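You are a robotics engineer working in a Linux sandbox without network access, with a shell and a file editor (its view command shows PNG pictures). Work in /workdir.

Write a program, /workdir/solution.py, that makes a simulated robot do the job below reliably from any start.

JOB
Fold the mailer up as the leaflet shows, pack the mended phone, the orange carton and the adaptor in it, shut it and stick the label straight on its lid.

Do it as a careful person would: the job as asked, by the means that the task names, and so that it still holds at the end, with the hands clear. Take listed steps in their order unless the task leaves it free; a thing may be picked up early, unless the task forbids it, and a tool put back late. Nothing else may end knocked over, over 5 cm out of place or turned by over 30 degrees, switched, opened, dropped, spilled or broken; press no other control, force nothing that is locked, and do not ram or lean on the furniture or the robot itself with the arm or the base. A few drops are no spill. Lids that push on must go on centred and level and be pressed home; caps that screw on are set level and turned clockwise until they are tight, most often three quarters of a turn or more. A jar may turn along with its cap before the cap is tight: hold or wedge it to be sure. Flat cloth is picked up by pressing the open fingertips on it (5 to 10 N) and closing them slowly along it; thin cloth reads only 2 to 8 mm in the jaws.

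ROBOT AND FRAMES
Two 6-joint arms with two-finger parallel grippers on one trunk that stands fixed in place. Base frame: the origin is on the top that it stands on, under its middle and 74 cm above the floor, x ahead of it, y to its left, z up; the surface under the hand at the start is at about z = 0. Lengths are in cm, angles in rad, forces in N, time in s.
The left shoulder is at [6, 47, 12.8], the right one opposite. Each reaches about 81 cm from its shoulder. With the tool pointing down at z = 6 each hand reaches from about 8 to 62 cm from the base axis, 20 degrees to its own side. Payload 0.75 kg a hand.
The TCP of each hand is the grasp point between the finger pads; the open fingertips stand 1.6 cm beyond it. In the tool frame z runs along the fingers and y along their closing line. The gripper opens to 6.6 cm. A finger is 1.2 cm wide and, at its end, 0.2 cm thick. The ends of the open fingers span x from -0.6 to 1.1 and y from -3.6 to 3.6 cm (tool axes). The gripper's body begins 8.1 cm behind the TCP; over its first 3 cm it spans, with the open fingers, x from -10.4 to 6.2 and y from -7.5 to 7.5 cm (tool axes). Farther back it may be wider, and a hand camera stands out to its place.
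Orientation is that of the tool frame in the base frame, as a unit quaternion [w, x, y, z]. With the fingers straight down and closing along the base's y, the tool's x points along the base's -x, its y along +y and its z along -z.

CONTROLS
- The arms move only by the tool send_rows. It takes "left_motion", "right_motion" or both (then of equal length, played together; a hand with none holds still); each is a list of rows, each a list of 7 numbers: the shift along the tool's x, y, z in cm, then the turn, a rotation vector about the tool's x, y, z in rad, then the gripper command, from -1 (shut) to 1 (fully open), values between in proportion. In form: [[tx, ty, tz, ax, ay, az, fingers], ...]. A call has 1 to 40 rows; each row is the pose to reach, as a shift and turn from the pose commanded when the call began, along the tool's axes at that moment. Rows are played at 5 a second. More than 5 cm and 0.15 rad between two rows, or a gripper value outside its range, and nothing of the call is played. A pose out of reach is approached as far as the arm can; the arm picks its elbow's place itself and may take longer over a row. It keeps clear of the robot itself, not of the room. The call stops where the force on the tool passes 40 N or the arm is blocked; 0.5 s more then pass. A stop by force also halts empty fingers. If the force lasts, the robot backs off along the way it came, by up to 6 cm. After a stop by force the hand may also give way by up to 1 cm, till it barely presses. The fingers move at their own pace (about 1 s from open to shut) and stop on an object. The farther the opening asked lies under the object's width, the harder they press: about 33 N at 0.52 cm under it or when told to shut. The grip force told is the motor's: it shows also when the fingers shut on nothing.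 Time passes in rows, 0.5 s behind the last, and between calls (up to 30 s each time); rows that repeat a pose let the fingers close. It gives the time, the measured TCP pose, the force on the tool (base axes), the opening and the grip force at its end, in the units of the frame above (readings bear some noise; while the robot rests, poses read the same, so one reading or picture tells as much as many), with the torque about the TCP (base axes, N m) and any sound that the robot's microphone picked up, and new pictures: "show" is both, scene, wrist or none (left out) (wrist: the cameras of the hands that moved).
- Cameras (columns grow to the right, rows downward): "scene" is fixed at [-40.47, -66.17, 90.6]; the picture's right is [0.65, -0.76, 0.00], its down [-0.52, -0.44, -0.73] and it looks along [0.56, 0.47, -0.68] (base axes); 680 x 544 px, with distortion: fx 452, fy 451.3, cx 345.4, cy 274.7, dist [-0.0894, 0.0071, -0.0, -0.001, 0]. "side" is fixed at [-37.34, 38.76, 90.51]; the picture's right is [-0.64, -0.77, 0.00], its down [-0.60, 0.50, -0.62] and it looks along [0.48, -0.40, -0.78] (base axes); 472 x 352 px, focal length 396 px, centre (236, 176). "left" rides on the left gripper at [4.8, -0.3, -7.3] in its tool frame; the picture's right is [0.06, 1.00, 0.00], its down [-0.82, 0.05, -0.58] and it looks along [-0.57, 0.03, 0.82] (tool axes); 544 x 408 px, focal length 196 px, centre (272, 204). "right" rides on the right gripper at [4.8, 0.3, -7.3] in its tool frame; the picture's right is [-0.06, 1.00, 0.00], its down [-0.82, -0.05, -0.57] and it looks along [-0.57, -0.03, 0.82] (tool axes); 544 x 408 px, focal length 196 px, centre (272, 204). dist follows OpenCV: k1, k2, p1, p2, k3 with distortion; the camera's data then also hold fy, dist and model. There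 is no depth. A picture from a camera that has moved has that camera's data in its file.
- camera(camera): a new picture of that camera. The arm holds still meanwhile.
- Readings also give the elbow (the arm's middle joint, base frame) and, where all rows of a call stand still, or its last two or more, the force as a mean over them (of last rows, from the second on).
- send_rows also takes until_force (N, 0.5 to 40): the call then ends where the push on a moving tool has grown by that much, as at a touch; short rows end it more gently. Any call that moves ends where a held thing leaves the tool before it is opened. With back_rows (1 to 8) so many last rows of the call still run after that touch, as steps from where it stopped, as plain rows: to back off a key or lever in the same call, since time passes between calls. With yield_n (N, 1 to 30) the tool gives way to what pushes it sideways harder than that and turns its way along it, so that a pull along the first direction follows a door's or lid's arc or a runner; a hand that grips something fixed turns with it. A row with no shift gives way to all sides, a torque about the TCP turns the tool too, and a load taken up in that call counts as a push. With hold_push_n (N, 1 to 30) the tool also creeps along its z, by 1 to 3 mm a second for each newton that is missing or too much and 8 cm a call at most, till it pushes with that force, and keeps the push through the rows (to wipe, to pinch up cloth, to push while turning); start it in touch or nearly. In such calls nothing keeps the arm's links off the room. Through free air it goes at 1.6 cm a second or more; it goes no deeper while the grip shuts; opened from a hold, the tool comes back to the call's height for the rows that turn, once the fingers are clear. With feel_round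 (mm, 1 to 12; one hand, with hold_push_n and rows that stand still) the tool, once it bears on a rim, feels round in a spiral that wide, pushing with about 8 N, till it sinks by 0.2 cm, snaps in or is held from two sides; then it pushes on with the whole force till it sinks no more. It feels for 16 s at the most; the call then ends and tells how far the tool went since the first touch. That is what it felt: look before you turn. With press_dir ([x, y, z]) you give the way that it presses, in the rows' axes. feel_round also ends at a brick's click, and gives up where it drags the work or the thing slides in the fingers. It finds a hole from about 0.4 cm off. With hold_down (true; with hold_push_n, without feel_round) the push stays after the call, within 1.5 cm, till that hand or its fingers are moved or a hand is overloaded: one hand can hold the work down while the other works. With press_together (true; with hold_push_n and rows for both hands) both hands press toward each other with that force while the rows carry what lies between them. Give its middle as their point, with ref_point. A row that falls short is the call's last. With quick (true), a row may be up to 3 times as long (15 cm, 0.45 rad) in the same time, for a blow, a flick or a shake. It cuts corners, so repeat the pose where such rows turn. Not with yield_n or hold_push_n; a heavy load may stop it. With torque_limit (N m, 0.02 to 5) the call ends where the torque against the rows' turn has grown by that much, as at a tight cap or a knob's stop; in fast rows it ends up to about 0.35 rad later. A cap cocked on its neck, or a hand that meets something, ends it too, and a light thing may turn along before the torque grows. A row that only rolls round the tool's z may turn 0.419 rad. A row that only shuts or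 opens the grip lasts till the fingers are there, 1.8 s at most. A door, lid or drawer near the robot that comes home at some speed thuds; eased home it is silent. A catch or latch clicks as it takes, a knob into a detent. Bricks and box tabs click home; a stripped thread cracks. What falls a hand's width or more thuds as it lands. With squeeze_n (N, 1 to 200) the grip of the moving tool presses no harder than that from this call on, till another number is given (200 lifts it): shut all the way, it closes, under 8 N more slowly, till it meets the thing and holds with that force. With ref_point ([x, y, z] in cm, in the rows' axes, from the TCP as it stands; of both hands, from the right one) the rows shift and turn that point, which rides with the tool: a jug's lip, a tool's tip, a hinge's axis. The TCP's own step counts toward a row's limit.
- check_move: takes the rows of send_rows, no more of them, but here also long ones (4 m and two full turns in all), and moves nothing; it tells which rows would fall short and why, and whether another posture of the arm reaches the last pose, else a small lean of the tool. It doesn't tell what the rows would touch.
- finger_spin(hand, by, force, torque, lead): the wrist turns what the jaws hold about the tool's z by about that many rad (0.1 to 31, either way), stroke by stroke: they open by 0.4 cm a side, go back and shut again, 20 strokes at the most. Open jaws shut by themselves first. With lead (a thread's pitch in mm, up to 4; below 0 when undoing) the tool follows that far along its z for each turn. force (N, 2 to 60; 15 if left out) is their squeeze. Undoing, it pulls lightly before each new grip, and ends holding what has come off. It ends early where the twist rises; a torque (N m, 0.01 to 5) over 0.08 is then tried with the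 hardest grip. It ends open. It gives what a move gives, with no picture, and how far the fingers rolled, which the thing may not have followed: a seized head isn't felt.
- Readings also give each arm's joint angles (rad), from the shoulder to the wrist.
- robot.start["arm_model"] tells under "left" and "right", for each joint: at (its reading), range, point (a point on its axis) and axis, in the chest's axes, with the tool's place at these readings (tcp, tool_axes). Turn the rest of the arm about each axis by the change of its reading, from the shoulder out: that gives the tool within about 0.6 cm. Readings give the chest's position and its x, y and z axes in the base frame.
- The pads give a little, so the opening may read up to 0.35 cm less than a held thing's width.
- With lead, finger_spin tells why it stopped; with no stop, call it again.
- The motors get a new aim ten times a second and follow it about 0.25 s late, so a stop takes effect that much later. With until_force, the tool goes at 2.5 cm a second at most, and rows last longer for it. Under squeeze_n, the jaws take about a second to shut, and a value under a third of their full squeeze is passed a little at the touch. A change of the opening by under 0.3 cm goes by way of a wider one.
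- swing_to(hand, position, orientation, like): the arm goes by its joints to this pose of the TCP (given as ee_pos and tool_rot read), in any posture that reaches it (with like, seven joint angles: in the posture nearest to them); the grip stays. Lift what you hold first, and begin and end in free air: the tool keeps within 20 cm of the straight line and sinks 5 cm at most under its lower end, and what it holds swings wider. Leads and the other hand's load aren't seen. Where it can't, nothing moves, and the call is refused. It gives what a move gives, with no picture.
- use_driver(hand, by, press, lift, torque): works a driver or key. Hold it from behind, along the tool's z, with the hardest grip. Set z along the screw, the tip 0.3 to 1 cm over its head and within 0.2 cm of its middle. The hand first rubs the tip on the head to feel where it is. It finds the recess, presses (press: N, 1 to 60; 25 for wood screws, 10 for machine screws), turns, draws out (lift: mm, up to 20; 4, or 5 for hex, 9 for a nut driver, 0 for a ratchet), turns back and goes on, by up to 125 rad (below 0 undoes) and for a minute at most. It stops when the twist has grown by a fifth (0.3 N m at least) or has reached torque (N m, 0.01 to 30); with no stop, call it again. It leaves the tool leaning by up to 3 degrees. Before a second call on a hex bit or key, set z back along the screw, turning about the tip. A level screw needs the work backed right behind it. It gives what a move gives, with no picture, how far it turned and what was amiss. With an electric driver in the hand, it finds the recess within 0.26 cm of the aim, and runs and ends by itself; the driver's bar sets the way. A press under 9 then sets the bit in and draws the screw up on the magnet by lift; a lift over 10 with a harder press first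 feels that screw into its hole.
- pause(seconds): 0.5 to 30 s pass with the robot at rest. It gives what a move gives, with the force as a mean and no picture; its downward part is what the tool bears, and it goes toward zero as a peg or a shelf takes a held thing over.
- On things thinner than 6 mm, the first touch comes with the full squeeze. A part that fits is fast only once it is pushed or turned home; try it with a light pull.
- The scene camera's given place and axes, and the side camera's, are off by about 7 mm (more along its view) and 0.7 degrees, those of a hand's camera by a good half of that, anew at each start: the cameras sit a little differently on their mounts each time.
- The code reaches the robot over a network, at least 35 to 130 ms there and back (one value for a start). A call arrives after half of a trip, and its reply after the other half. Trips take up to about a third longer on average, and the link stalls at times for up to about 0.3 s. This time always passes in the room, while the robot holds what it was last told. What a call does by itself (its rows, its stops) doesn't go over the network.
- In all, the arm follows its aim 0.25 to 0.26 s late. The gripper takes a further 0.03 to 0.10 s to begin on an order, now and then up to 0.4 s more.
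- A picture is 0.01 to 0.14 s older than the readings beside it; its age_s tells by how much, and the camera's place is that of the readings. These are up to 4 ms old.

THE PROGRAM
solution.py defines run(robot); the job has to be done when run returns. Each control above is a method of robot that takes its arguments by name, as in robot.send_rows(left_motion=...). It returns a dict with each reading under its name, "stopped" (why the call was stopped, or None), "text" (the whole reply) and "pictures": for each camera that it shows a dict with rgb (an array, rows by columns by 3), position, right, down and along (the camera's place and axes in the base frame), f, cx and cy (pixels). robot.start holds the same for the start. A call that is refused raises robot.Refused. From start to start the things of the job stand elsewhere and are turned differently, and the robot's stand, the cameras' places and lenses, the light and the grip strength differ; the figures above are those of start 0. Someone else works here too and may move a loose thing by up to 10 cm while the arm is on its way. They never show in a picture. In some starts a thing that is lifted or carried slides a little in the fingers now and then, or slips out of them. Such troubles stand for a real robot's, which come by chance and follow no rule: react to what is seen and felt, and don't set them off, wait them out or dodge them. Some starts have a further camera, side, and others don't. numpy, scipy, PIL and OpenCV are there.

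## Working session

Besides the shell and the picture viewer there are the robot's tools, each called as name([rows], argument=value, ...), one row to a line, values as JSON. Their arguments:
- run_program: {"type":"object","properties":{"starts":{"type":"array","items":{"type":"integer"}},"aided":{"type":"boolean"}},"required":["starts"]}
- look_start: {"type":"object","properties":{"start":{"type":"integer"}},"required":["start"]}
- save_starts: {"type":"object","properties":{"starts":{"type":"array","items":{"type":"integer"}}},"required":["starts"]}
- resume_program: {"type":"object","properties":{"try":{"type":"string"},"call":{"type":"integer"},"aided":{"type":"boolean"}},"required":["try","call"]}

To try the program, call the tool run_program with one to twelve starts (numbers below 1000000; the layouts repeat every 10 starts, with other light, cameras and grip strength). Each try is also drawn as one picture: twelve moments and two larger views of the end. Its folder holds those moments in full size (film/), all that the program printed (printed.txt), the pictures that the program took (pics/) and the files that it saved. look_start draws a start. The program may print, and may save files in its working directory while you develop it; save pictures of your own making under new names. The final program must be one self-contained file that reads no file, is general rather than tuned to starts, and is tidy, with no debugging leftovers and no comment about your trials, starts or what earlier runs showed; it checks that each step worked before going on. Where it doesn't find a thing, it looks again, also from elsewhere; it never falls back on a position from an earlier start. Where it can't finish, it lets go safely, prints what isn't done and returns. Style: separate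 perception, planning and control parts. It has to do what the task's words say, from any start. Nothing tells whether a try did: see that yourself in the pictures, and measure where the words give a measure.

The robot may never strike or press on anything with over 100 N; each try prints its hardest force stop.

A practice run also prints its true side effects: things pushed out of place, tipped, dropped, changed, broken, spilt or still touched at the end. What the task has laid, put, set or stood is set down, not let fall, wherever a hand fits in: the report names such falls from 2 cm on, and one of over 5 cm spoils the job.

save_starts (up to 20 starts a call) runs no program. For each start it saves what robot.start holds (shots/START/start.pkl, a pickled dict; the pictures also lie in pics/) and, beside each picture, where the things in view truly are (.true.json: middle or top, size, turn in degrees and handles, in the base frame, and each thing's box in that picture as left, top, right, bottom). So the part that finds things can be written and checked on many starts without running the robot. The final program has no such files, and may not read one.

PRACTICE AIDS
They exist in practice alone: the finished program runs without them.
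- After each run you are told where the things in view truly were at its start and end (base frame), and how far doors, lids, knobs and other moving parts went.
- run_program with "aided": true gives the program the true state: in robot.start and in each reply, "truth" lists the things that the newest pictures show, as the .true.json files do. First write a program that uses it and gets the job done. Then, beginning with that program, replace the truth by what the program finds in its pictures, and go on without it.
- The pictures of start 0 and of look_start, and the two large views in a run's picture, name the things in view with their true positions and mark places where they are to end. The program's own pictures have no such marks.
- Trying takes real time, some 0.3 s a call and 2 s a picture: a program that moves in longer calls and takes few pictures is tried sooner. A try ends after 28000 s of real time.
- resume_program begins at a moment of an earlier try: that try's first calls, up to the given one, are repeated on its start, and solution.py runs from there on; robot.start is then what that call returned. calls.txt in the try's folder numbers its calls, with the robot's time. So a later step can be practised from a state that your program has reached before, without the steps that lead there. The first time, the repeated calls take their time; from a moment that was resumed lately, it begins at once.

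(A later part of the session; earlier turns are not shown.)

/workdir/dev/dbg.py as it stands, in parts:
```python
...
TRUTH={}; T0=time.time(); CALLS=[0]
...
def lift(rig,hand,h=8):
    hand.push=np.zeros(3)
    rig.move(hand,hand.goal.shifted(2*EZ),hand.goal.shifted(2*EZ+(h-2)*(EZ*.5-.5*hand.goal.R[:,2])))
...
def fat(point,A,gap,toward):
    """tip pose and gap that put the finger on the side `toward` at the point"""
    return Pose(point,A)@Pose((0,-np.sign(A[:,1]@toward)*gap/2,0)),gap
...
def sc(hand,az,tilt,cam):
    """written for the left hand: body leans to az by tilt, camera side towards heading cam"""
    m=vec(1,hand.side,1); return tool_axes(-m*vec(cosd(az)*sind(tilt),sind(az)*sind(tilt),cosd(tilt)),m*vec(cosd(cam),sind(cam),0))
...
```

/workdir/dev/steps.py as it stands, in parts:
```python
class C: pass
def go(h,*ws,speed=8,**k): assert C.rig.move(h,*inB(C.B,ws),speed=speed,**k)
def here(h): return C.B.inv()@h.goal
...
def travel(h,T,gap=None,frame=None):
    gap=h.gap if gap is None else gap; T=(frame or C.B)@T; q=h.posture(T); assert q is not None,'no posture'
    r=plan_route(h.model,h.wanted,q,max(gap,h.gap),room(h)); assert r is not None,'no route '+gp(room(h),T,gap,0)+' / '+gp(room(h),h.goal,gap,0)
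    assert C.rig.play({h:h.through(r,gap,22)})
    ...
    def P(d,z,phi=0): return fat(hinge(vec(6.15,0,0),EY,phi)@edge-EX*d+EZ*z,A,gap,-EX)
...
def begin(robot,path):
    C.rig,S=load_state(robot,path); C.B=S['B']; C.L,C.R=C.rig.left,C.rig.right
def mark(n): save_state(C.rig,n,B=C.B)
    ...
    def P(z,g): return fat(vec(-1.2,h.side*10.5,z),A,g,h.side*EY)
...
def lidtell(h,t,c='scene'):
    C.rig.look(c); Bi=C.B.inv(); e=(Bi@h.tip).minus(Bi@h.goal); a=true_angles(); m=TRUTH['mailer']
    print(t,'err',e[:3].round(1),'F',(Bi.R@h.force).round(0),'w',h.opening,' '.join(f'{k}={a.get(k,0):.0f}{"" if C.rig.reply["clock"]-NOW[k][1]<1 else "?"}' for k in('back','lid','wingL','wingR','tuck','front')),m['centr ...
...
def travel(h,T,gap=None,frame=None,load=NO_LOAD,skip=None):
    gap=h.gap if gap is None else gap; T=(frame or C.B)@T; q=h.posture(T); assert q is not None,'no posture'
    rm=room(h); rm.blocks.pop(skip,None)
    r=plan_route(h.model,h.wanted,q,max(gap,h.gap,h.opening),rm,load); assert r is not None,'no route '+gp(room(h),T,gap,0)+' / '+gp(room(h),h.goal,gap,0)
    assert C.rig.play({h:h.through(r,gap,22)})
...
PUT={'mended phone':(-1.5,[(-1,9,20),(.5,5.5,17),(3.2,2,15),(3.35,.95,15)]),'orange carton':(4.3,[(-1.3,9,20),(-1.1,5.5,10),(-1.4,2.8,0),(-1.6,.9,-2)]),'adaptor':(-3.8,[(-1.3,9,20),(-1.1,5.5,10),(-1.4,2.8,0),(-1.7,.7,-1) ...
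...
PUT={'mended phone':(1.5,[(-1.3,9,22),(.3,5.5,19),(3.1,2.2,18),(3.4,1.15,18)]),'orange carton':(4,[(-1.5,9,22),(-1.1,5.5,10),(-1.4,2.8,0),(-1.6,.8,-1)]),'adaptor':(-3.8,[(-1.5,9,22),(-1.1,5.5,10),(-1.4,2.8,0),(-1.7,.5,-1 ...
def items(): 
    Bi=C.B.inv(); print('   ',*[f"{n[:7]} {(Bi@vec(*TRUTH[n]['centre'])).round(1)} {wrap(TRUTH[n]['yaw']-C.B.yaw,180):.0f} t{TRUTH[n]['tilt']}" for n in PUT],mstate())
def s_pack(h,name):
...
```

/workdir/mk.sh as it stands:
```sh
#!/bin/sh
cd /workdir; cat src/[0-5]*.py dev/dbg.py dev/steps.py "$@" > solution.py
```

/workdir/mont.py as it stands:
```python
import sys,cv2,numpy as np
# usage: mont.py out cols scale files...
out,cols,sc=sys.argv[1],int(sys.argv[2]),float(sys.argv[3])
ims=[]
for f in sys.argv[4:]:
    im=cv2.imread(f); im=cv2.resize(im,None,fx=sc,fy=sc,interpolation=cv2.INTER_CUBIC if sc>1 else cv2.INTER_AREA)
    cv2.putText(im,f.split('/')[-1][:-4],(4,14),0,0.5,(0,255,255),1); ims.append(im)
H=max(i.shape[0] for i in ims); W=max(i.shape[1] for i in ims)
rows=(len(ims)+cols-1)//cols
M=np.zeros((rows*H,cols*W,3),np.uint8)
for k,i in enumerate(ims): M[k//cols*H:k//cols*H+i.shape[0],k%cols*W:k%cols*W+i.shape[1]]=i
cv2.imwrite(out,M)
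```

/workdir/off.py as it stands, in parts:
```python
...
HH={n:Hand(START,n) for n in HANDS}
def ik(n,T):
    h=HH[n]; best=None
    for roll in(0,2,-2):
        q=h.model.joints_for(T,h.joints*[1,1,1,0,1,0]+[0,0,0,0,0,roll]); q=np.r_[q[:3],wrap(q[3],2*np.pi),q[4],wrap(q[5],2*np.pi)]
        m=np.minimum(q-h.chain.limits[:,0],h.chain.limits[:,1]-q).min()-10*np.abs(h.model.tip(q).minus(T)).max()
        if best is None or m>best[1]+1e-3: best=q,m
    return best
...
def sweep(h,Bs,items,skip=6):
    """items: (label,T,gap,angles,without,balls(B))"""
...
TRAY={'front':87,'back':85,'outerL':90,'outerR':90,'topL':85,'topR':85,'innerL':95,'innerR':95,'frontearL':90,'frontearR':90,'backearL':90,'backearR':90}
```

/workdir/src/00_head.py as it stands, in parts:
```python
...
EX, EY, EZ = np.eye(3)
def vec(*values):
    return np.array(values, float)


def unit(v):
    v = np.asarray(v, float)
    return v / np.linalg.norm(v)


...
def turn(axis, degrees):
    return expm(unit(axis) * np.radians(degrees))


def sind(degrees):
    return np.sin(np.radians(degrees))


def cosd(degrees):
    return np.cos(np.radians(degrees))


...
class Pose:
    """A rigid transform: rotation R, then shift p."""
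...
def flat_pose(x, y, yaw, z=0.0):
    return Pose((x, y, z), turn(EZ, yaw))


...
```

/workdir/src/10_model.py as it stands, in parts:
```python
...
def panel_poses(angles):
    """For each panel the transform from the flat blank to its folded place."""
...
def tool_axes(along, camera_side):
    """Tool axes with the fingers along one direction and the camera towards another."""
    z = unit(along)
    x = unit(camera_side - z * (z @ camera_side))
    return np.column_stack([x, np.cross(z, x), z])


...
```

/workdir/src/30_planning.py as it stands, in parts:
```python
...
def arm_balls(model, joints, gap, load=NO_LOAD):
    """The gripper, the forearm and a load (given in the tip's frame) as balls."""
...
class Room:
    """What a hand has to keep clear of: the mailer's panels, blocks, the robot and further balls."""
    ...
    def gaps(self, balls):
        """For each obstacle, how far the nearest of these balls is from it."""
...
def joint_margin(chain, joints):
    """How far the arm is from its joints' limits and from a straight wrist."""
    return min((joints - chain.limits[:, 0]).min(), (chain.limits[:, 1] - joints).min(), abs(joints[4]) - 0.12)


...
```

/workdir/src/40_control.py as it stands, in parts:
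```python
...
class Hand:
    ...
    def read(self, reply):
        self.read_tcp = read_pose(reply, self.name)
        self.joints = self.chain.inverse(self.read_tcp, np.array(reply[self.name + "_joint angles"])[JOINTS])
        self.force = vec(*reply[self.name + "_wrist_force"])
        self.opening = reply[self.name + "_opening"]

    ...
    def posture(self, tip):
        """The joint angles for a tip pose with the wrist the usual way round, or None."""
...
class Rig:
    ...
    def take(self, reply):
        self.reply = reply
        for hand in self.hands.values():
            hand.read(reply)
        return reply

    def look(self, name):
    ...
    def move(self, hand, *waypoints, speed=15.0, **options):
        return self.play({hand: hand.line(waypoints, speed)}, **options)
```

```bash
cd /workdir && cat >> dev/steps.py <<'EOF'
def s_nudge(h,name):
    t=TRUTH[name]; P=flat_pose(*t['centre'][:2],t['yaw']); out=unit((P.p-h.chain.points[0])*[1,1,0])
    d=P.R[:,1]*np.sign(P.R[:,1]@out)
    A=turn(np.cross(EZ,out),22)@tool_axes(-EZ,-out); s=P.p-d*(t['size'][1]/2+1.3)+EZ*.5
    travel(h,Pose(s+9*EZ,A),0,Pose()); assert C.rig.move(h,Pose(s,A),speed=6); assert C.rig.move(h,Pose(s+10*d,A),speed=6); C.rig.move(h,Pose(s+9.5*d,A),Pose(s+9*d+8*EZ,A)); C.rig.look(h.name); print(TRUTH[name])
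EOF
cat > dev/e39.py <<'EOF'
def run(robot):
    begin(robot,'067_start2/state_a.pkl'); L,R=C.L,C.R
    s_nudge(L,'orange carton')
    for n,k in zip(list(PUT)[1:],'bc'): s_pack(L,n); mark(k)
EOF
./mk.sh dev/e39.py
```

```text
(no output)
```

resume_program(try="067_start2", call=361, aided=true)

```text
start 2: the program ran to its end; ended at 599 s after 33 calls; force stops 0; side effects: none; picture: runs/070_start2/film.png
truly, at the start (base frame, cm): mailer middle [19.9, -4.8, 0.2], turned -102.0 degrees; mended phone middle [6.2, 21.9, 0.8], turned -108.0 degrees; mailer inside top [20.3, -4.9, 0.3], turned -102.0 degrees; orange carton middle [6.2, 33.3, 0.8], turned -110.0 degrees; adaptor middle [27.7, 23.9, 1.1], turned -108.0 degrees; label middle [24.0, -46.6, 7.5], turned -78.0 degrees; mailer lid middle [38.7, -8.9, 0.2], turned to -0.0 degrees (shut 90.0, open 0.0); mailer back wall middle [29.4, -6.9, 0.2], turned to -0.0 degrees (shut 90.0, open 0.0); mailer right lid wing middle [36.2, -20.5, 0.2], turned to 0.0 degrees (shut 90.0, open 0.0); mailer right back ear middle [26.6, -19.3, 0.2], turned to 0.0 degrees (shut 90.0, open 0.0); mailer tuck flap middle [47.7, -10.9, 0.2], turned to -0.0 degrees (shut 90.0, open 0.0); mailer left lid wing middle [41.3, 2.6, 0.2], turned to 0.0 degrees (shut 90.0, open 0.0); mailer left inner wall middle [24.6, 16.3, 0.2], turned to 0.0 degrees (shut 90.0, open 0.0); mailer right outer wall middle [17.0, -18.4, 0.2], turned to 0.0 degrees (shut 90.0, open 0.0); mailer left back ear middle [32.0, 5.6, 0.2], turned to 0.0 degrees (shut 90.0, open 0.0); mailer left wall top middle [23.7, 12.5, 0.2], turned to 0.0 degrees (shut 90.0, open 0.0)
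truly, at the end (base frame, cm): mailer middle [23.3, 4.0, 0.2], turned -89.0 degrees; mended phone middle [26.8, 5.6, 1.1], turned -178.0 degrees; mailer inside top [23.7, 4.0, 0.3], turned -89.0 degrees; orange carton middle [21.8, 8.2, 1.1], turned -179.0 degrees; adaptor middle [21.9, 0.2, 1.4], turned -179.0 degrees; label middle [24.0, -46.6, 7.5], turned -78.0 degrees; mailer right wall top middle [23.4, -6.0, 7.3], turned to 85.7 degrees (shut 90.0, open 0.0); mailer right lid wing middle [28.7, -5.1, 13.6], turned to 89.5 degrees (shut 90.0, open 0.0); mailer right inner wall middle [23.4, -5.6, 3.8], turned to 93.7 degrees (shut 90.0, open 0.0); mailer front wall middle [16.8, 3.9, 3.7], turned to 84.1 degrees (shut 90.0, open 0.0); mailer right front ear middle [19.7, -6.1, 3.8], turned to 89.5 degrees (shut 90.0, open 0.0); mailer right outer wall middle [23.4, -6.3, 3.7], turned to 89.6 degrees (shut 90.0, open 0.0); mailer lid middle [31.2, 4.1, 13.1], turned to -3.4 degrees (shut 90.0, open 0.0); mailer back wall middle [29.8, 4.1, 3.7], turned to 83.9 degrees (shut 90.0, open 0.0); mailer tuck flap middle [29.7, 4.1, 21.1], turned to 59.0 degrees (shut 90.0, open 0.0); mailer left lid wing middle [28.4, 13.2, 13.6], turned to 92.2 degrees (shut 90.0, open 0.0)
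truly, parts that move: mailer lid turns from 90 (shut) to 0 (open) degrees: -0 at the start, -3.4 to -0 on the way, -3.4 at the end; mailer back wall turns from 90 (shut) to 0 (open) degrees: -0 at the start, -0 to 83.9 on the way, 83.9 at the end; mailer right lid wing turns from 90 (shut) to 0 (open) degrees: 0 at the start, 0 to 89.5 on the way, 89.5 at the end; mailer right back ear turns from 90 (shut) to 0 (open) degrees: 0 at the start, 0 to 89.7 on the way, 89.7 at the end; mailer tuck flap turns from 90 (shut) to 0 (open) degrees: -0 at the start, -0 to 59 on the way, 59 at the end; mailer left lid wing turns from 90 (shut) to 0 (open) degrees: 0 at the start, 0 to 92.3 on the way, 92.2 at the end; mailer left inner wall turns from 90 (shut) to 0 (open) degrees: 0 at the start, 0 to 98.2 on the way, 98.2 at the end; mailer right outer wall turns from 90 (shut) to 0 (open) degrees: 0 at the start, 0 to 89.6 on the way, 89.6 at the end
{'name': 'orange carton', 'centre': [15.5, 29.8, 0.8], 'size': [4.6, 6.6, 1.6], 'yaw': -109.0, 'tilt': 0, 'foot_top_z': [0.0, 1.6]}
orange carton w 4.45 [ 0.05 -0.06 -0.07 -0.01 -0.    0.01]
down err [ 0.  -0.   0.4] F [-2.  3. 11.] w 4.45 back=84 lid=-3 wingL=92 wingR=90? tuck=59? front=87 [23.2, 4.0, 0.2] 1.0 0
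    mended  [3.5 1.7 1.1] 0 t0 orange  [-1.2  4.3  2.3] -1 t1 adaptor [ 4.8 19.8  1.1] 71 t0 mailer [23.2, 4.0, 0.2] 1.0 tilt 0
    mended  [3.6 1.5 1.1] 0 t0 orange  [-1.4  4.2  1.1] 0 t0 adaptor [ 4.8 19.8  1.1] 71 t0 mailer [23.2, 4.0, 0.2] 1.0 tilt 0
    mended  [3.6 1.5 1.1] 0 t0 orange  [-1.4  4.2  1.1] 0 t0 adaptor [ 4.8 19.8  1.1] 71 t0 mailer [23.2, 4.0, 0.2] 1.0 tilt 0
STATE b call 380 clock 575.5 real 45
adaptor w 3.7 [ 0.03  0.04  0.   -0.    0.    0.  ]
down err [-0.  -0.1 -0.1] F [ 0. -1.  4.] w 3.7 back=84 lid=-3 wingL=92 wingR=90 tuck=59? front=85 [23.2, 4.0, 0.2] 1.0 0
    mended  [3.6 1.5 1.1] 0 t0 orange  [-1.4  4.2  1.1] 0 t0 adaptor [-1.5 -3.7  1.6] 0 t1 mailer [23.2, 4.0, 0.2] 1.0 tilt 0
    mended  [3.5 1.5 1.1] 1 t0 orange  [-1.4  4.2  1.1] 0 t0 adaptor [-1.5 -3.8  1.4] 0 t0 mailer [23.3, 4.0, 0.2] 1.0 tilt 0
    mended  [3.5 1.5 1.1] 1 t0 orange  [-1.4  4.2  1.1] 0 t0 adaptor [-1.5 -3.8  1.4] 0 t0 mailer [23.3, 4.0, 0.2] 1.0 tilt 0
STATE c call 394 clock 598.9 real 80
```

```bash
cd /workdir && cat >> dev/steps.py <<'EOF'
SHUT=[(99,59,1.5,4.2,40),(92,88,2,4.3,40),(70,100,3,4.3,35),(45,110,4,4.2,25),(33,110,4,4,20),(22,100,4,3.3,15)]
def shut_pose(h,al,th,s,r,t,back=85,v=0,cam=1):
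    P=panel_poses({'back':back,'lid':180-back-al,'tuck':th}); a=P['lid']@vec(25.2-s,v,0); b=P['tuck']@vec(25.2+r,v,0)
    y=unit(a-b); z=np.cross(EY,y); z*=-np.sign(z[2]); side=h.side*EY
    return Pose((a+b)/2,tool_axes(z*cosd(t)-side*sind(t),cam*side)),np.linalg.norm(a-b)
def lid_pose(h,al,s,lean,t,gap,back=87,v=0):
    a=panel_poses({'back':back,'lid':180-back-al})['lid']@vec(25.2-s,v,-.15)
    return fat(a,turn(EY,-lean)@sc(h,90,t,90),gap,EX)
def s_shut(h):
    W=[shut_pose(h,*w) for w in SHUT]
    travel(h,W[0][0]@Pose((0,0,-4)),6); go(h,W[0],speed=6); lidtell(h,'on')
    for a,b in zip(SHUT,SHUT[1:]):
        go(h,*[shut_pose(h,*w) for w in np.linspace(a,b,4)[1:]],speed=6); lidtell(h,f'{b[:2]}')
    go(h,lid_pose(h,15,3.5,15,10,6.6),speed=5); lidtell(h,'15')
    go(h,lid_pose(h,8,3,8,5,6.6),lid_pose(h,0,3,0,0,6.6),speed=5); lidtell(h,'0')
    h.push=-12*EZ; go(h,here(h),here(h),here(h)); lidtell(h,'press')
    lift(C.rig,h,5); lidtell(h,'free'); C.rig.take(C.rig.robot.pause(seconds=20)); lidtell(h,'later')
EOF
cat > /tmp/w6.py <<'EOF'
exec(open('/workdir/off.py').read())
h=HH['left']; Bs=[flat_pose(22.7,4.4,0),flat_pose(22.7,-4,0),flat_pose(26,0,0)]
ang={**TRAY,'back':85,'wingL':92,'wingR':92}
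sweep(h,Bs,[(w[0],*shut_pose(h,*w),{**ang,'lid':95-w[0],'tuck':w[1]},['base'],None) for w in SHUT]+[(0,*lid_pose(h,0,3,0,0,6.6),{**ang,'lid':95,'tuck':88},['base'],None)],skip=6)
EOF
python3 /tmp/w6.py
cat > dev/e40.py <<'EOF'
def run(robot):
    begin(robot,'070_start2/state_c.pkl'); L,R=C.L,C.R
    s_shut(L); mark('a')
EOF
./mk.sh dev/e40.py
```

```text
99 [ 7.03  0.   19.68] 0.65 0.57 0.58 | lid 0.7 tuck 0.8 wingL 3.0
92 [ 5.09  0.   18.39] 0.98 0.78 0.81 | lid 0.5 tuck 0.8 wingL 2.4
70 [ 1.37  0.   16.06] 0.78 0.81 0.84 | lid 0.6 tuck 0.9 wingL 2.2
45 [-1.17  0.   12.44] 0.61 0.71 0.66 | lid 0.8 tuck 0.9 wingL 2.6
33 [-2.06  0.   10.77] 0.64 0.75 0.67 | lid 0.9 tuck 0.9 front 3.4
22 [-2.84  0.    9.42] 0.73 0.81 0.77 | tuck 1.0 lid 1.2 front 2.1
0 [-5.73  0.    7.54] 0.87 0.58 0.70 | lid 1.8 front 3.2 tuck 3.4
```

resume_program(try="070_start2", call=394, aided=true)

```text
start 2: the program ran to its end; ended at 641 s after 23 calls; force stops 0; side effects: none; picture: runs/071_start2/film.png
truly, at the start (base frame, cm): mailer middle [19.9, -4.8, 0.2], turned -102.0 degrees; mended phone middle [6.2, 21.9, 0.8], turned -108.0 degrees; mailer inside top [20.3, -4.9, 0.3], turned -102.0 degrees; orange carton middle [6.2, 33.3, 0.8], turned -110.0 degrees; adaptor middle [27.7, 23.9, 1.1], turned -108.0 degrees; label middle [24.0, -46.6, 7.5], turned -78.0 degrees; mailer lid middle [38.7, -8.9, 0.2], turned to -0.0 degrees (shut 90.0, open 0.0); mailer back wall middle [29.4, -6.9, 0.2], turned to -0.0 degrees (shut 90.0, open 0.0); mailer right lid wing middle [36.2, -20.5, 0.2], turned to 0.0 degrees (shut 90.0, open 0.0); mailer right back ear middle [26.6, -19.3, 0.2], turned to 0.0 degrees (shut 90.0, open 0.0); mailer tuck flap middle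 [47.7, -10.9, 0.2], turned to -0.0 degrees (shut 90.0, open 0.0); mailer left lid wing middle [41.3, 2.6, 0.2], turned to 0.0 degrees (shut 90.0, open 0.0); mailer left inner wall middle [24.6, 16.3, 0.2], turned to 0.0 degrees (shut 90.0, open 0.0); mailer right outer wall middle [17.0, -18.4, 0.2], turned to 0.0 degrees (shut 90.0, open 0.0); mailer left back ear middle [32.0, 5.6, 0.2], turned to 0.0 degrees (shut 90.0, open 0.0); mailer left wall top middle [23.7, 12.5, 0.2], turned to 0.0 degrees (shut 90.0, open 0.0)
truly, at the end (base frame, cm): mailer middle [23.2, 4.1, 0.2], turned -89.0 degrees; mended phone middle [26.7, 5.7, 1.1], turned -179.0 degrees; mailer inside top [23.6, 4.1, 0.3], turned -89.0 degrees; orange carton middle [21.6, 8.3, 1.1], turned -179.0 degrees; adaptor middle [21.8, 0.3, 1.4], turned -179.0 degrees; label middle [24.0, -46.6, 7.5], turned -78.0 degrees; mailer lid middle [23.2, 4.1, 7.0], turned to 91.1 degrees (shut 90.0, open 0.0); mailer front wall middle [16.6, 4.0, 3.7], turned to 84.0 degrees (shut 90.0, open 0.0); mailer tuck flap middle [17.3, 4.0, 3.6], turned to 88.4 degrees (shut 90.0, open 0.0); mailer right wall top middle [23.3, -5.9, 7.3], turned to 85.2 degrees (shut 90.0, open 0.0); mailer left wall top middle [23.0, 14.1, 7.3], turned to 80.6 degrees (shut 90.0, open 0.0); mailer right lid wing middle [23.4, -5.1, 4.4], turned to 89.5 degrees (shut 90.0, open 0.0); mailer right front ear middle [19.6, -6.0, 3.8], turned to 89.5 degrees (shut 90.0, open 0.0); mailer left lid wing middle [23.1, 13.2, 4.4], turned to 92.2 degrees (shut 90.0, open 0.0); mailer right inner wall middle [23.3, -5.5, 3.8], turned to 94.2 degrees (shut 90.0, open 0.0); mailer left inner wall middle [23.0, 13.8, 3.9], turned to 98.8 degrees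 (shut 90.0, open 0.0)
truly, parts that move: mailer lid turns from 90 (shut) to 0 (open) degrees: -0 at the start, -3.4 to 91.1 on the way, 91.1 at the end; mailer back wall turns from 90 (shut) to 0 (open) degrees: -0 at the start, -0 to 91.1 on the way, 91.1 at the end; mailer right lid wing turns from 90 (shut) to 0 (open) degrees: 0 at the start, 0 to 89.5 on the way, 89.5 at the end; mailer right back ear turns from 90 (shut) to 0 (open) degrees: 0 at the start, 0 to 89.7 on the way, 89.7 at the end; mailer tuck flap turns from 90 (shut) to 0 (open) degrees: -0 at the start, -0 to 121 on the way, 88.4 at the end; mailer left lid wing turns from 90 (shut) to 0 (open) degrees: 0 at the start, 0 to 92.3 on the way, 92.2 at the end; mailer left inner wall turns from 90 (shut) to 0 (open) degrees: 0 at the start, 0 to 98.8 on the way, 98.8 at the end; mailer right outer wall turns from 90 (shut) to 0 (open) degrees: 0 at the start, 0 to 89.6 on the way, 89.6 at the end
on err [ 0.1  0.1 -0.1] F [0. 1. 3.] w 5.24 back=84 lid=-1 wingL=92 wingR=90 tuck=59 front=84? [23.3, 4.0, 0.2] 1.0 0
(92, 88) err [0.1 0.  0.4] F [12. -9.  2.] w 4.98 back=84 lid=5 wingL=92 wingR=90 tuck=85 front=84? [23.3, 4.0, 0.2] 1.0 0
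(70, 100) err [ 0.2 -0.   0.8] F [ 6. -8.  5.] w 5.02 back=89 lid=15 wingL=92 wingR=90 tuck=103 front=84 [23.3, 4.0, 0.2] 1.0 0
(45, 110) err [-0.3 -0.2  0.5] F [-1. -0. 10.] w 5.05 back=91 lid=38 wingL=92 wingR=90 tuck=116 front=84 [23.3, 4.0, 0.2] 1.0 0
(33, 110) err [-0.4 -0.2  0.3] F [ 0. -4.  6.] w 5.17 back=91 lid=51 wingL=92 wingR=90 tuck=121 front=84 [23.3, 4.0, 0.2] 1.0 0
(22, 100) err [-0.  -0.3  0.5] F [-1.  6.  3.] w 5.26 back=91 lid=60 wingL=92 wingR=90 tuck=114 front=84 [23.3, 4.0, 0.2] 1.0 0
15 err [ 0.9 -0.2  0.7] F [0. 8. 2.] w 6.59 back=91 lid=63 wingL=92 wingR=90 tuck=100 front=84 [23.3, 4.0, 0.2] 1.0 0
0 err [ 0.7 -0.1  0.4] F [-1. 11.  1.] w 6.59 back=91 lid=83 wingL=92 wingR=90 tuck=94 front=84 [23.2, 4.1, 0.2] 1.0 0
press err [ 0.4  0.3 -0.7] F [ 2. -7. 13.] w 6.57 back=91 lid=91 wingL=92 wingR=90 tuck=88 front=84 [23.2, 4.1, 0.2] 1.0 0
free err [0.3 0.1 0.2] F [ 1. -2. -6.] w 6.55 back=91 lid=91 wingL=92 wingR=90 tuck=88 front=84 [23.2, 4.1, 0.2] 1.0 0
later err [ 0.3 -0.1  0.8] F [ 2. -3. -1.] w 6.55 back=91 lid=91 wingL=92 wingR=90 tuck=88 front=84 [23.2, 4.1, 0.2] 1.0 0
STATE a call 417 clock 641.1 real 146
```

```bash
cd /workdir && cat > /tmp/w7.py <<'EOF'
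import json,glob,pickle
for s in range(10):
    T={}
    for f in glob.glob(f'/workdir/shots/{s}/pics/*.true.json')+glob.glob(f'/workdir/shots/{s+10}/pics/*.true.json'):
        d=json.load(open(f)); d=d if isinstance(d,list) else d.get('things',d)
        for t in d: T[t['name']]=t
    for n in T:
        if 'label' in n: print(s,{k:v for k,v in T[n].items() if k not in('box',)})
print(list(T))
EOF
python3 /tmp/w7.py; python3 mont.py pics/a.png 1 1.5 runs/071_start2/film/11*.png
```

```text
0 {'name': 'label', 'centre': [29.2, -42.6, 7.5], 'size': [6.0, 9.0, 0.0], 'yaw': -127.0, 'tilt': 0, 'foot_top_z': [7.4, 7.6]}
1 {'name': 'label', 'centre': [26.1, -48.7, 7.5], 'size': [6.0, 9.0, 0.0], 'yaw': -98.0, 'tilt': 0, 'foot_top_z': [7.4, 7.6]}
2 {'name': 'label', 'centre': [24.0, -46.6, 7.5], 'size': [6.0, 9.0, 0.0], 'yaw': -78.0, 'tilt': 0, 'foot_top_z': [7.4, 7.6]}
3 {'name': 'label', 'centre': [26.4, -45.7, 7.5], 'size': [6.0, 9.0, 0.0], 'yaw': -69.0, 'tilt': 0, 'foot_top_z': [7.4, 7.6]}
4 {'name': 'label', 'centre': [29.4, -33.5, 7.5], 'size': [6.0, 9.0, 0.0], 'yaw': -90.0, 'tilt': 0, 'foot_top_z': [7.4, 7.6]}
4 {'name': 'label feeder', 'centre': [33.2, -33.4, 3.8], 'size': [12.0, 11.8, 7.5], 'yaw': -90.0, 'tilt': 0, 'foot_top_z': [0.0, 7.5]}
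5 {'name': 'label', 'centre': [26.9, -36.3, 7.5], 'size': [6.0, 9.0, 0.0], 'yaw': -99.0, 'tilt': 0, 'foot_top_z': [7.4, 7.6]}
6 {'name': 'label', 'centre': [27.7, -48.2, 7.5], 'size': [6.0, 9.0, 0.0], 'yaw': -124.0, 'tilt': 0, 'foot_top_z': [7.4, 7.6]}
7 {'name': 'label', 'centre': [24.1, -40.2, 9.0], 'size': [6.0, 9.0, 0.0], 'yaw': -82.0, 'tilt': 0, 'foot_top_z': [7.3, 10.6]}
8 {'name': 'label', 'centre': [23.8, -50.4, 7.5], 'size': [6.0, 9.0, 0.0], 'yaw': -77.0, 'tilt': 0, 'foot_top_z': [7.4, 7.6]}
9 {'name': 'label', 'centre': [26.3, -40.2, 7.5], 'size': [6.0, 9.0, 0.0], 'yaw': -63.0, 'tilt': 0, 'foot_top_z': [7.4, 7.6]}
['mailer', 'mended phone', 'mailer inside', 'orange carton', 'adaptor', 'label', 'mailer back wall', 'mailer lid', 'mailer left back ear', 'mailer left lid wing', 'mailer right back ear', 'mailer left outer wall', 'mailer right lid wing', 'mailer left inner wall', 'mailer left wall top', 'mailer tuck flap', 'mailer right outer wall']
```

View /workdir/pics/a.png

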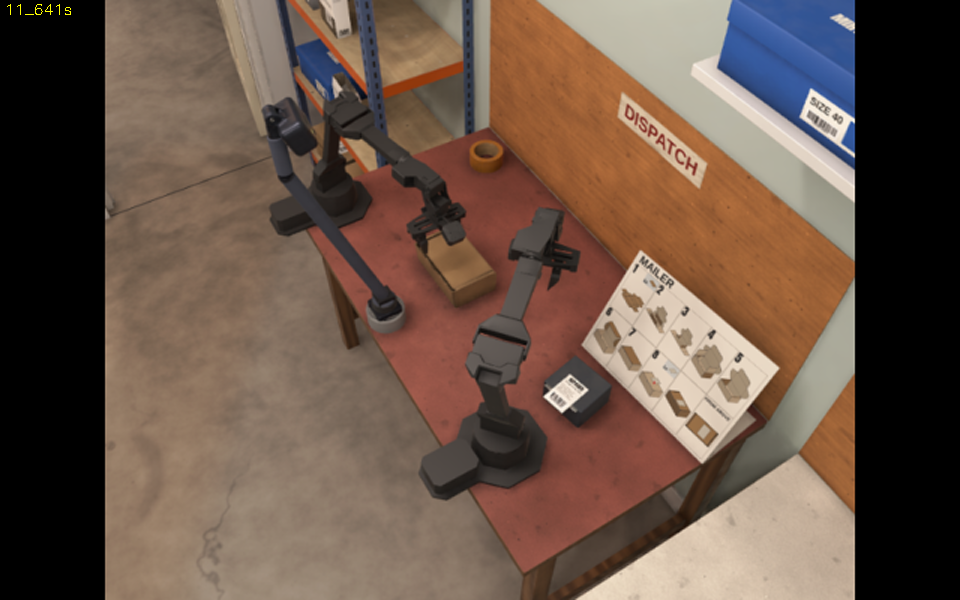

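```bash
cd /workdir && cat > /tmp/w8.py <<'EOF'
import json,glob,cv2,numpy as np
out=[]
for s in (7,17,2,4,6,9,0,1):
    for f in sorted(glob.glob(f'/workdir/shots/{s}/pics/*.true.json')):
        d=json.load(open(f)); d=d if isinstance(d,list) else d.get('things',d)
        for t in d:
            if t['name']=='label':
                im=cv2.imread(f.replace('.true.json','.png')); l,tp,r,b=t['box']; cx,cy=int((l+r)/2),int((tp+b)/2); k=55
                im=cv2.copyMakeBorder(im,k,k,k,k,0); c=cv2.resize(im[cy:cy+2*k,cx:cx+2*k],(330,330),interpolation=cv2.INTER_CUBIC); cv2.putText(c,f"{s} {f.split('_')[-1][:5]} {t['foot_top_z']}",(4,14),0,.45,(0,255,255)); out.append(c)
out=out[:12]; out+= [out[0]*0]*(-len(out)%4)
cv2.imwrite('/workdir/pics/a.png',np.vstack([np.hstack(out[i:i+4]) for i in range(0,len(out),4)]))
EOF
python3 /tmp/w8.py
```

```text
Traceback (most recent call last):
  File "/tmp/w8.py", line 8, in <module>
    im=cv2.imread(f.replace('.true.json','.png')); l,tp,r,b=t['box']; cx,cy=int((l+r)/2),int((tp+b)/2); k=55
                                                            ~^^^^^^^
KeyError: 'box'
```

View /workdir/pics/a.png

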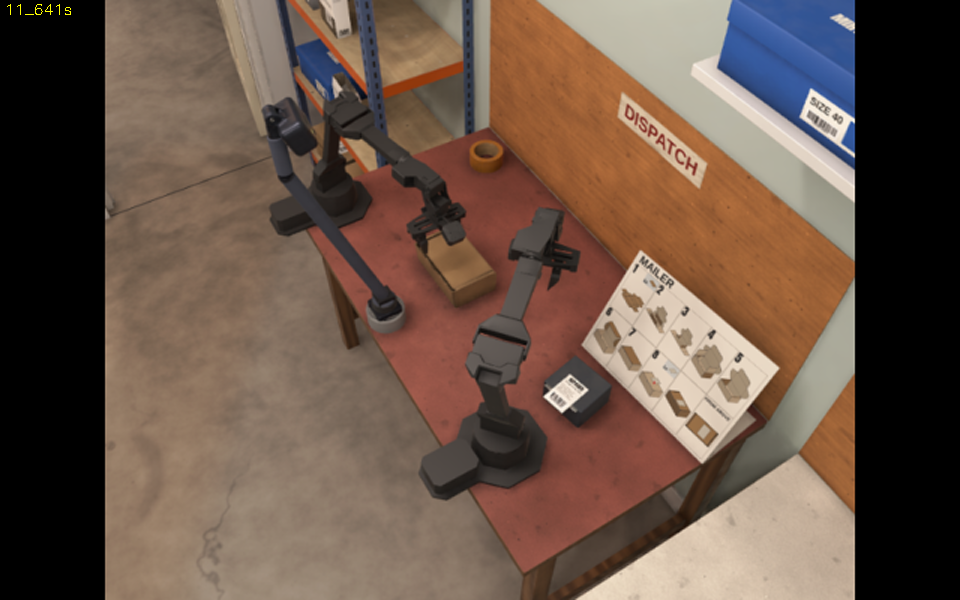

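```bash
cd /workdir && python3 -c "
import json;d=json.load(open('shots/7/pics/000_scene.true.json'));print(str(d)[:300]); print(type(d), list(d) if isinstance(d,dict) else '');print(str(d)[-400:])"
```

```text
{'time_s': 0.0, 'things': [{'name': 'mailer', 'centre': [16.4, -10.8, 0.2], 'size': [20.6, 12.3, 0.3], 'yaw': -92.0, 'tilt': 0, 'foot_top_z': [0.0, 0.3], 'box': [293, 281, 423, 360]}, {'name': 'mended phone', 'centre': [5.5, 20.3, 0.8], 'size': [4.8, 11.4, 1.6], 'yaw': -87.0, 'tilt': 0, 'foot_top_z'
<class 'dict'> ['time_s', 'things']
.2, -11.6, 0.2]], 'moves': 'turns', 'axis': [-0.03, -1.0, 0.0], 'pivot': [41.6, -11.5, 0.2], 'now': 0.0, 'shut_open': [90.0, 0.0], 'box': [225, 239, 306, 278]}, {'name': 'mailer right back ear', 'centre': [25.6, -23.8, 0.2], 'handles': [[25.1, -26.0, 0.2]], 'moves': 'turns', 'axis': [-1.0, 0.03, 0.0], 'pivot': [25.9, -21.0, 0.2], 'now': 0.0, 'shut_open': [90.0, 0.0], 'box': [351, 261, 391, 282]}]}
```

```bash
cd /workdir && sed -i "s/if t\['name'\]=='label':/if t['name']=='label' and 'box' in t:/" /tmp/w8.py && python3 /tmp/w8.py
```

```text
(no output)
```

View /workdir/pics/a.png

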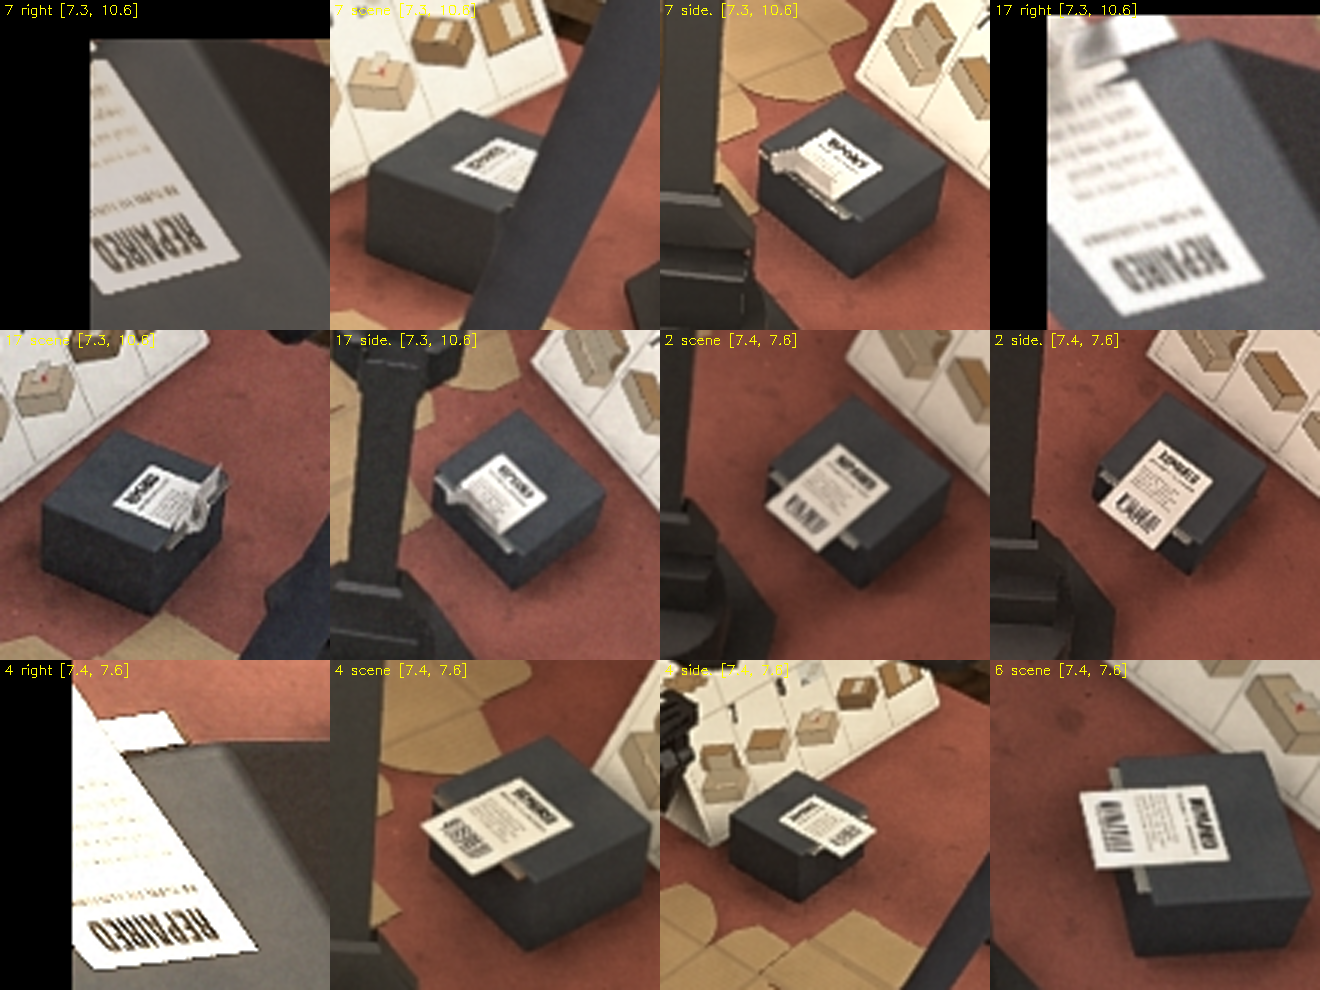

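```bash
cd /workdir && cat >> dev/steps.py <<'EOF'
def label_axes(az,e,cam):
    """label frame: x along the label away from the robot; fingers point to heading az, e below level"""
    d=vec(cosd(az)*cosd(e),sind(az)*cosd(e),-sind(e)); return tool_axes(d,cam*vec(-sind(az),cosd(az),0))
EOF
cat > /tmp/w9.py <<'EOF'
exec(open('/workdir/off.py').read())
h=HH['right']; print(h.chain.limits.T)
LAB=[(29.2,-42.6,-127),(26.1,-48.7,-98),(24,-46.6,-78),(26.4,-45.7,-69),(29.4,-33.5,-90),(26.9,-36.3,-99),(27.7,-48.2,-124),(24.1,-40.2,-82),(23.8,-50.4,-77),(26.3,-40.2,-63)]
Fs=[flat_pose(x,y,a+90,7.5) for x,y,a in LAB]+[flat_pose(23,4,0,7.5),flat_pose(25,-8,0,7.5),flat_pose(25,-8,20,7.5)]
for az in(0,30,60):
  for e in(35,50,65):
    for cam in(1,-1):
        out=[]
        for F in Fs:
            T=F@Pose((-3.3,-2*sind(az),0),label_axes(az,e,cam)); q=h.posture(T)
            if q is None:
                q=ik('right',T); out.append('   --   ' if q[1]<.05 else f'flip{q[1]:.2f}'); continue
            out.append(f"{joint_margin(h.chain,q):.1f}/{Room({}).gaps(arm_balls(h.model,q,2))['robot']:4.1f}")
        print(az,e,f'{cam:2d}',*out)
EOF
python3 /tmp/w9.py
```

```text
[[-3.05 -1.82  0.03 -3.05 -1.83 -3.05]
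 [ 3.05  1.22  3.11  3.05  2.2   3.05]]
0 35  1 0.4/-1.8    --    0.1/-7.1 0.1/-5.0 0.3/-1.2 0.3/-4.1 0.2/-6.0 0.0/-6.1 0.1/-5.0    --    0.3/ 0.4 0.5/ 4.8 0.5/ 9.1
0 35 -1 0.4/ 3.0    --    0.0/-6.9 0.1/-5.6 0.3/ 2.3 0.3/ 1.0 0.2/-1.5 0.1/-6.3 0.1/-7.9    --    0.5/ 0.4 0.9/ 4.8 0.8/ 5.8
0 50  1 0.4/-0.2 0.2/-5.7 0.2/-7.5 0.2/-4.3 0.1/ 1.8 0.3/-1.3 0.2/-2.7 0.1/-5.7 0.2/-4.6 0.2/-4.4 0.1/ 3.8 0.3/ 6.7 0.1/10.3
0 50 -1 0.5/ 3.9 0.2/-5.7    --       --    0.4/ 3.9 0.4/ 2.3 0.3/-0.4 0.2/-6.0 0.2/-4.3 0.2/-4.3 0.6/ 3.7 0.9/ 7.0 0.7/ 8.6
0 65  1    --    0.3/-3.4 0.3/-5.2 0.3/-2.5 0.3/ 5.2 0.1/ 1.9 0.2/ 0.8 0.3/-3.7 0.3/-3.4 0.3/-2.3    --       --    0.2/12.1
0 65 -1 0.5/ 5.3 0.3/-3.4 0.3/-5.0 0.3/-2.2 0.5/ 5.2 0.5/ 3.2 0.4/ 0.7 0.3/-4.0 0.3/-3.0 0.3/-2.2 0.6/ 6.7 1.0/ 9.6 0.8/11.5
30 35  1 0.1/-3.5 0.2/-4.0 0.3/-3.9 0.4/-0.7 flip0.07    --       --    0.1/-6.1 0.4/-1.5 0.3/-1.0 0.3/ 2.2 0.5/10.4 0.3/10.8
30 35 -1 0.1/-2.2 0.1/-7.2 0.3/-7.1 0.3/-4.7 flip0.08 0.0/-3.9    --    0.1/-6.3 0.4/-3.7 0.3/-6.0 0.7/ 2.5 0.7/ 6.6 0.3/11.0
30 50  1    --    0.2/-3.2 0.3/-2.6 0.4/ 0.2 0.3/ 1.1 0.2/-2.2 0.2/-4.2 0.2/-5.9 0.4/-1.0 0.3/ 0.5    --       --    0.2/14.0
30 50 -1 0.3/-0.9 0.1/-3.6 0.3/-5.0 0.4/-3.1 0.3/ 1.1 0.2/-2.4 0.2/-4.2    --    0.4/-3.1 0.3/-3.2 0.7/ 4.5 0.6/ 8.7 0.2/12.1
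30 65  1 0.4/ 1.1 0.4/-2.0 0.4/-0.7 0.5/ 1.7 0.5/ 3.0 0.4/-0.2 0.3/-2.0 0.3/-3.9 0.4/-0.0 0.4/ 1.3 0.4/ 7.0 0.4/13.3 0.5/15.0
30 65 -1 0.4/ 0.8 0.3/-1.6    --       --    0.5/ 3.1 0.4/-0.3 0.3/-2.0 0.3/-3.7 0.2/-1.7    --    0.8/ 7.2 0.7/10.9 0.5/12.7
60 35  1    --    0.4/-0.4 0.5/ 0.9 0.6/ 4.2 0.2/ 0.9 0.1/-3.0 0.2/-3.4 0.3/-2.8 0.7/ 4.0 0.6/ 3.0 0.2/ 7.3 0.2/10.2 0.3/10.4
60 35 -1    --    0.4/-3.2 0.5/-0.0 0.6/ 2.9 0.2/-1.9 0.1/-4.2 0.1/-6.4 0.3/-6.2 0.6/ 3.6 0.6/ 0.8 0.2/ 4.3 0.2/10.2 0.3/10.2
60 50  1 0.2/-2.5 0.4/ 0.1 0.5/ 0.6 0.6/ 3.8 0.4/ 2.4 0.2/-1.8 0.3/-2.5 0.3/-1.7 0.6/ 3.3 0.6/ 2.9 0.3/ 8.9 0.1/13.7 0.2/13.7
60 50 -1 0.2/-2.4 0.4/-2.5 0.5/-0.4 0.6/ 2.3    --       --    0.1/-2.8 0.3/-4.4 0.6/ 2.6 0.5/ 0.7 0.3/ 5.7 0.1/13.3 0.2/13.6
60 65  1 0.4/-0.4 0.5/ 1.1 0.5/ 0.6 0.6/ 3.5 0.5/ 3.8 0.4/-0.1 0.4/-1.1 0.4/-0.1 0.6/ 2.6 0.6/ 3.2 0.6/10.6 0.5/15.1 0.5/16.6
60 65 -1 0.4/-0.3 0.2/-1.0 0.5/-0.4 0.5/ 2.0 0.4/ 4.2 0.4/ 0.2 0.4/-0.7    --    0.6/ 1.7 0.4/ 1.1 0.6/ 7.6 0.5/13.2 0.5/16.6
```

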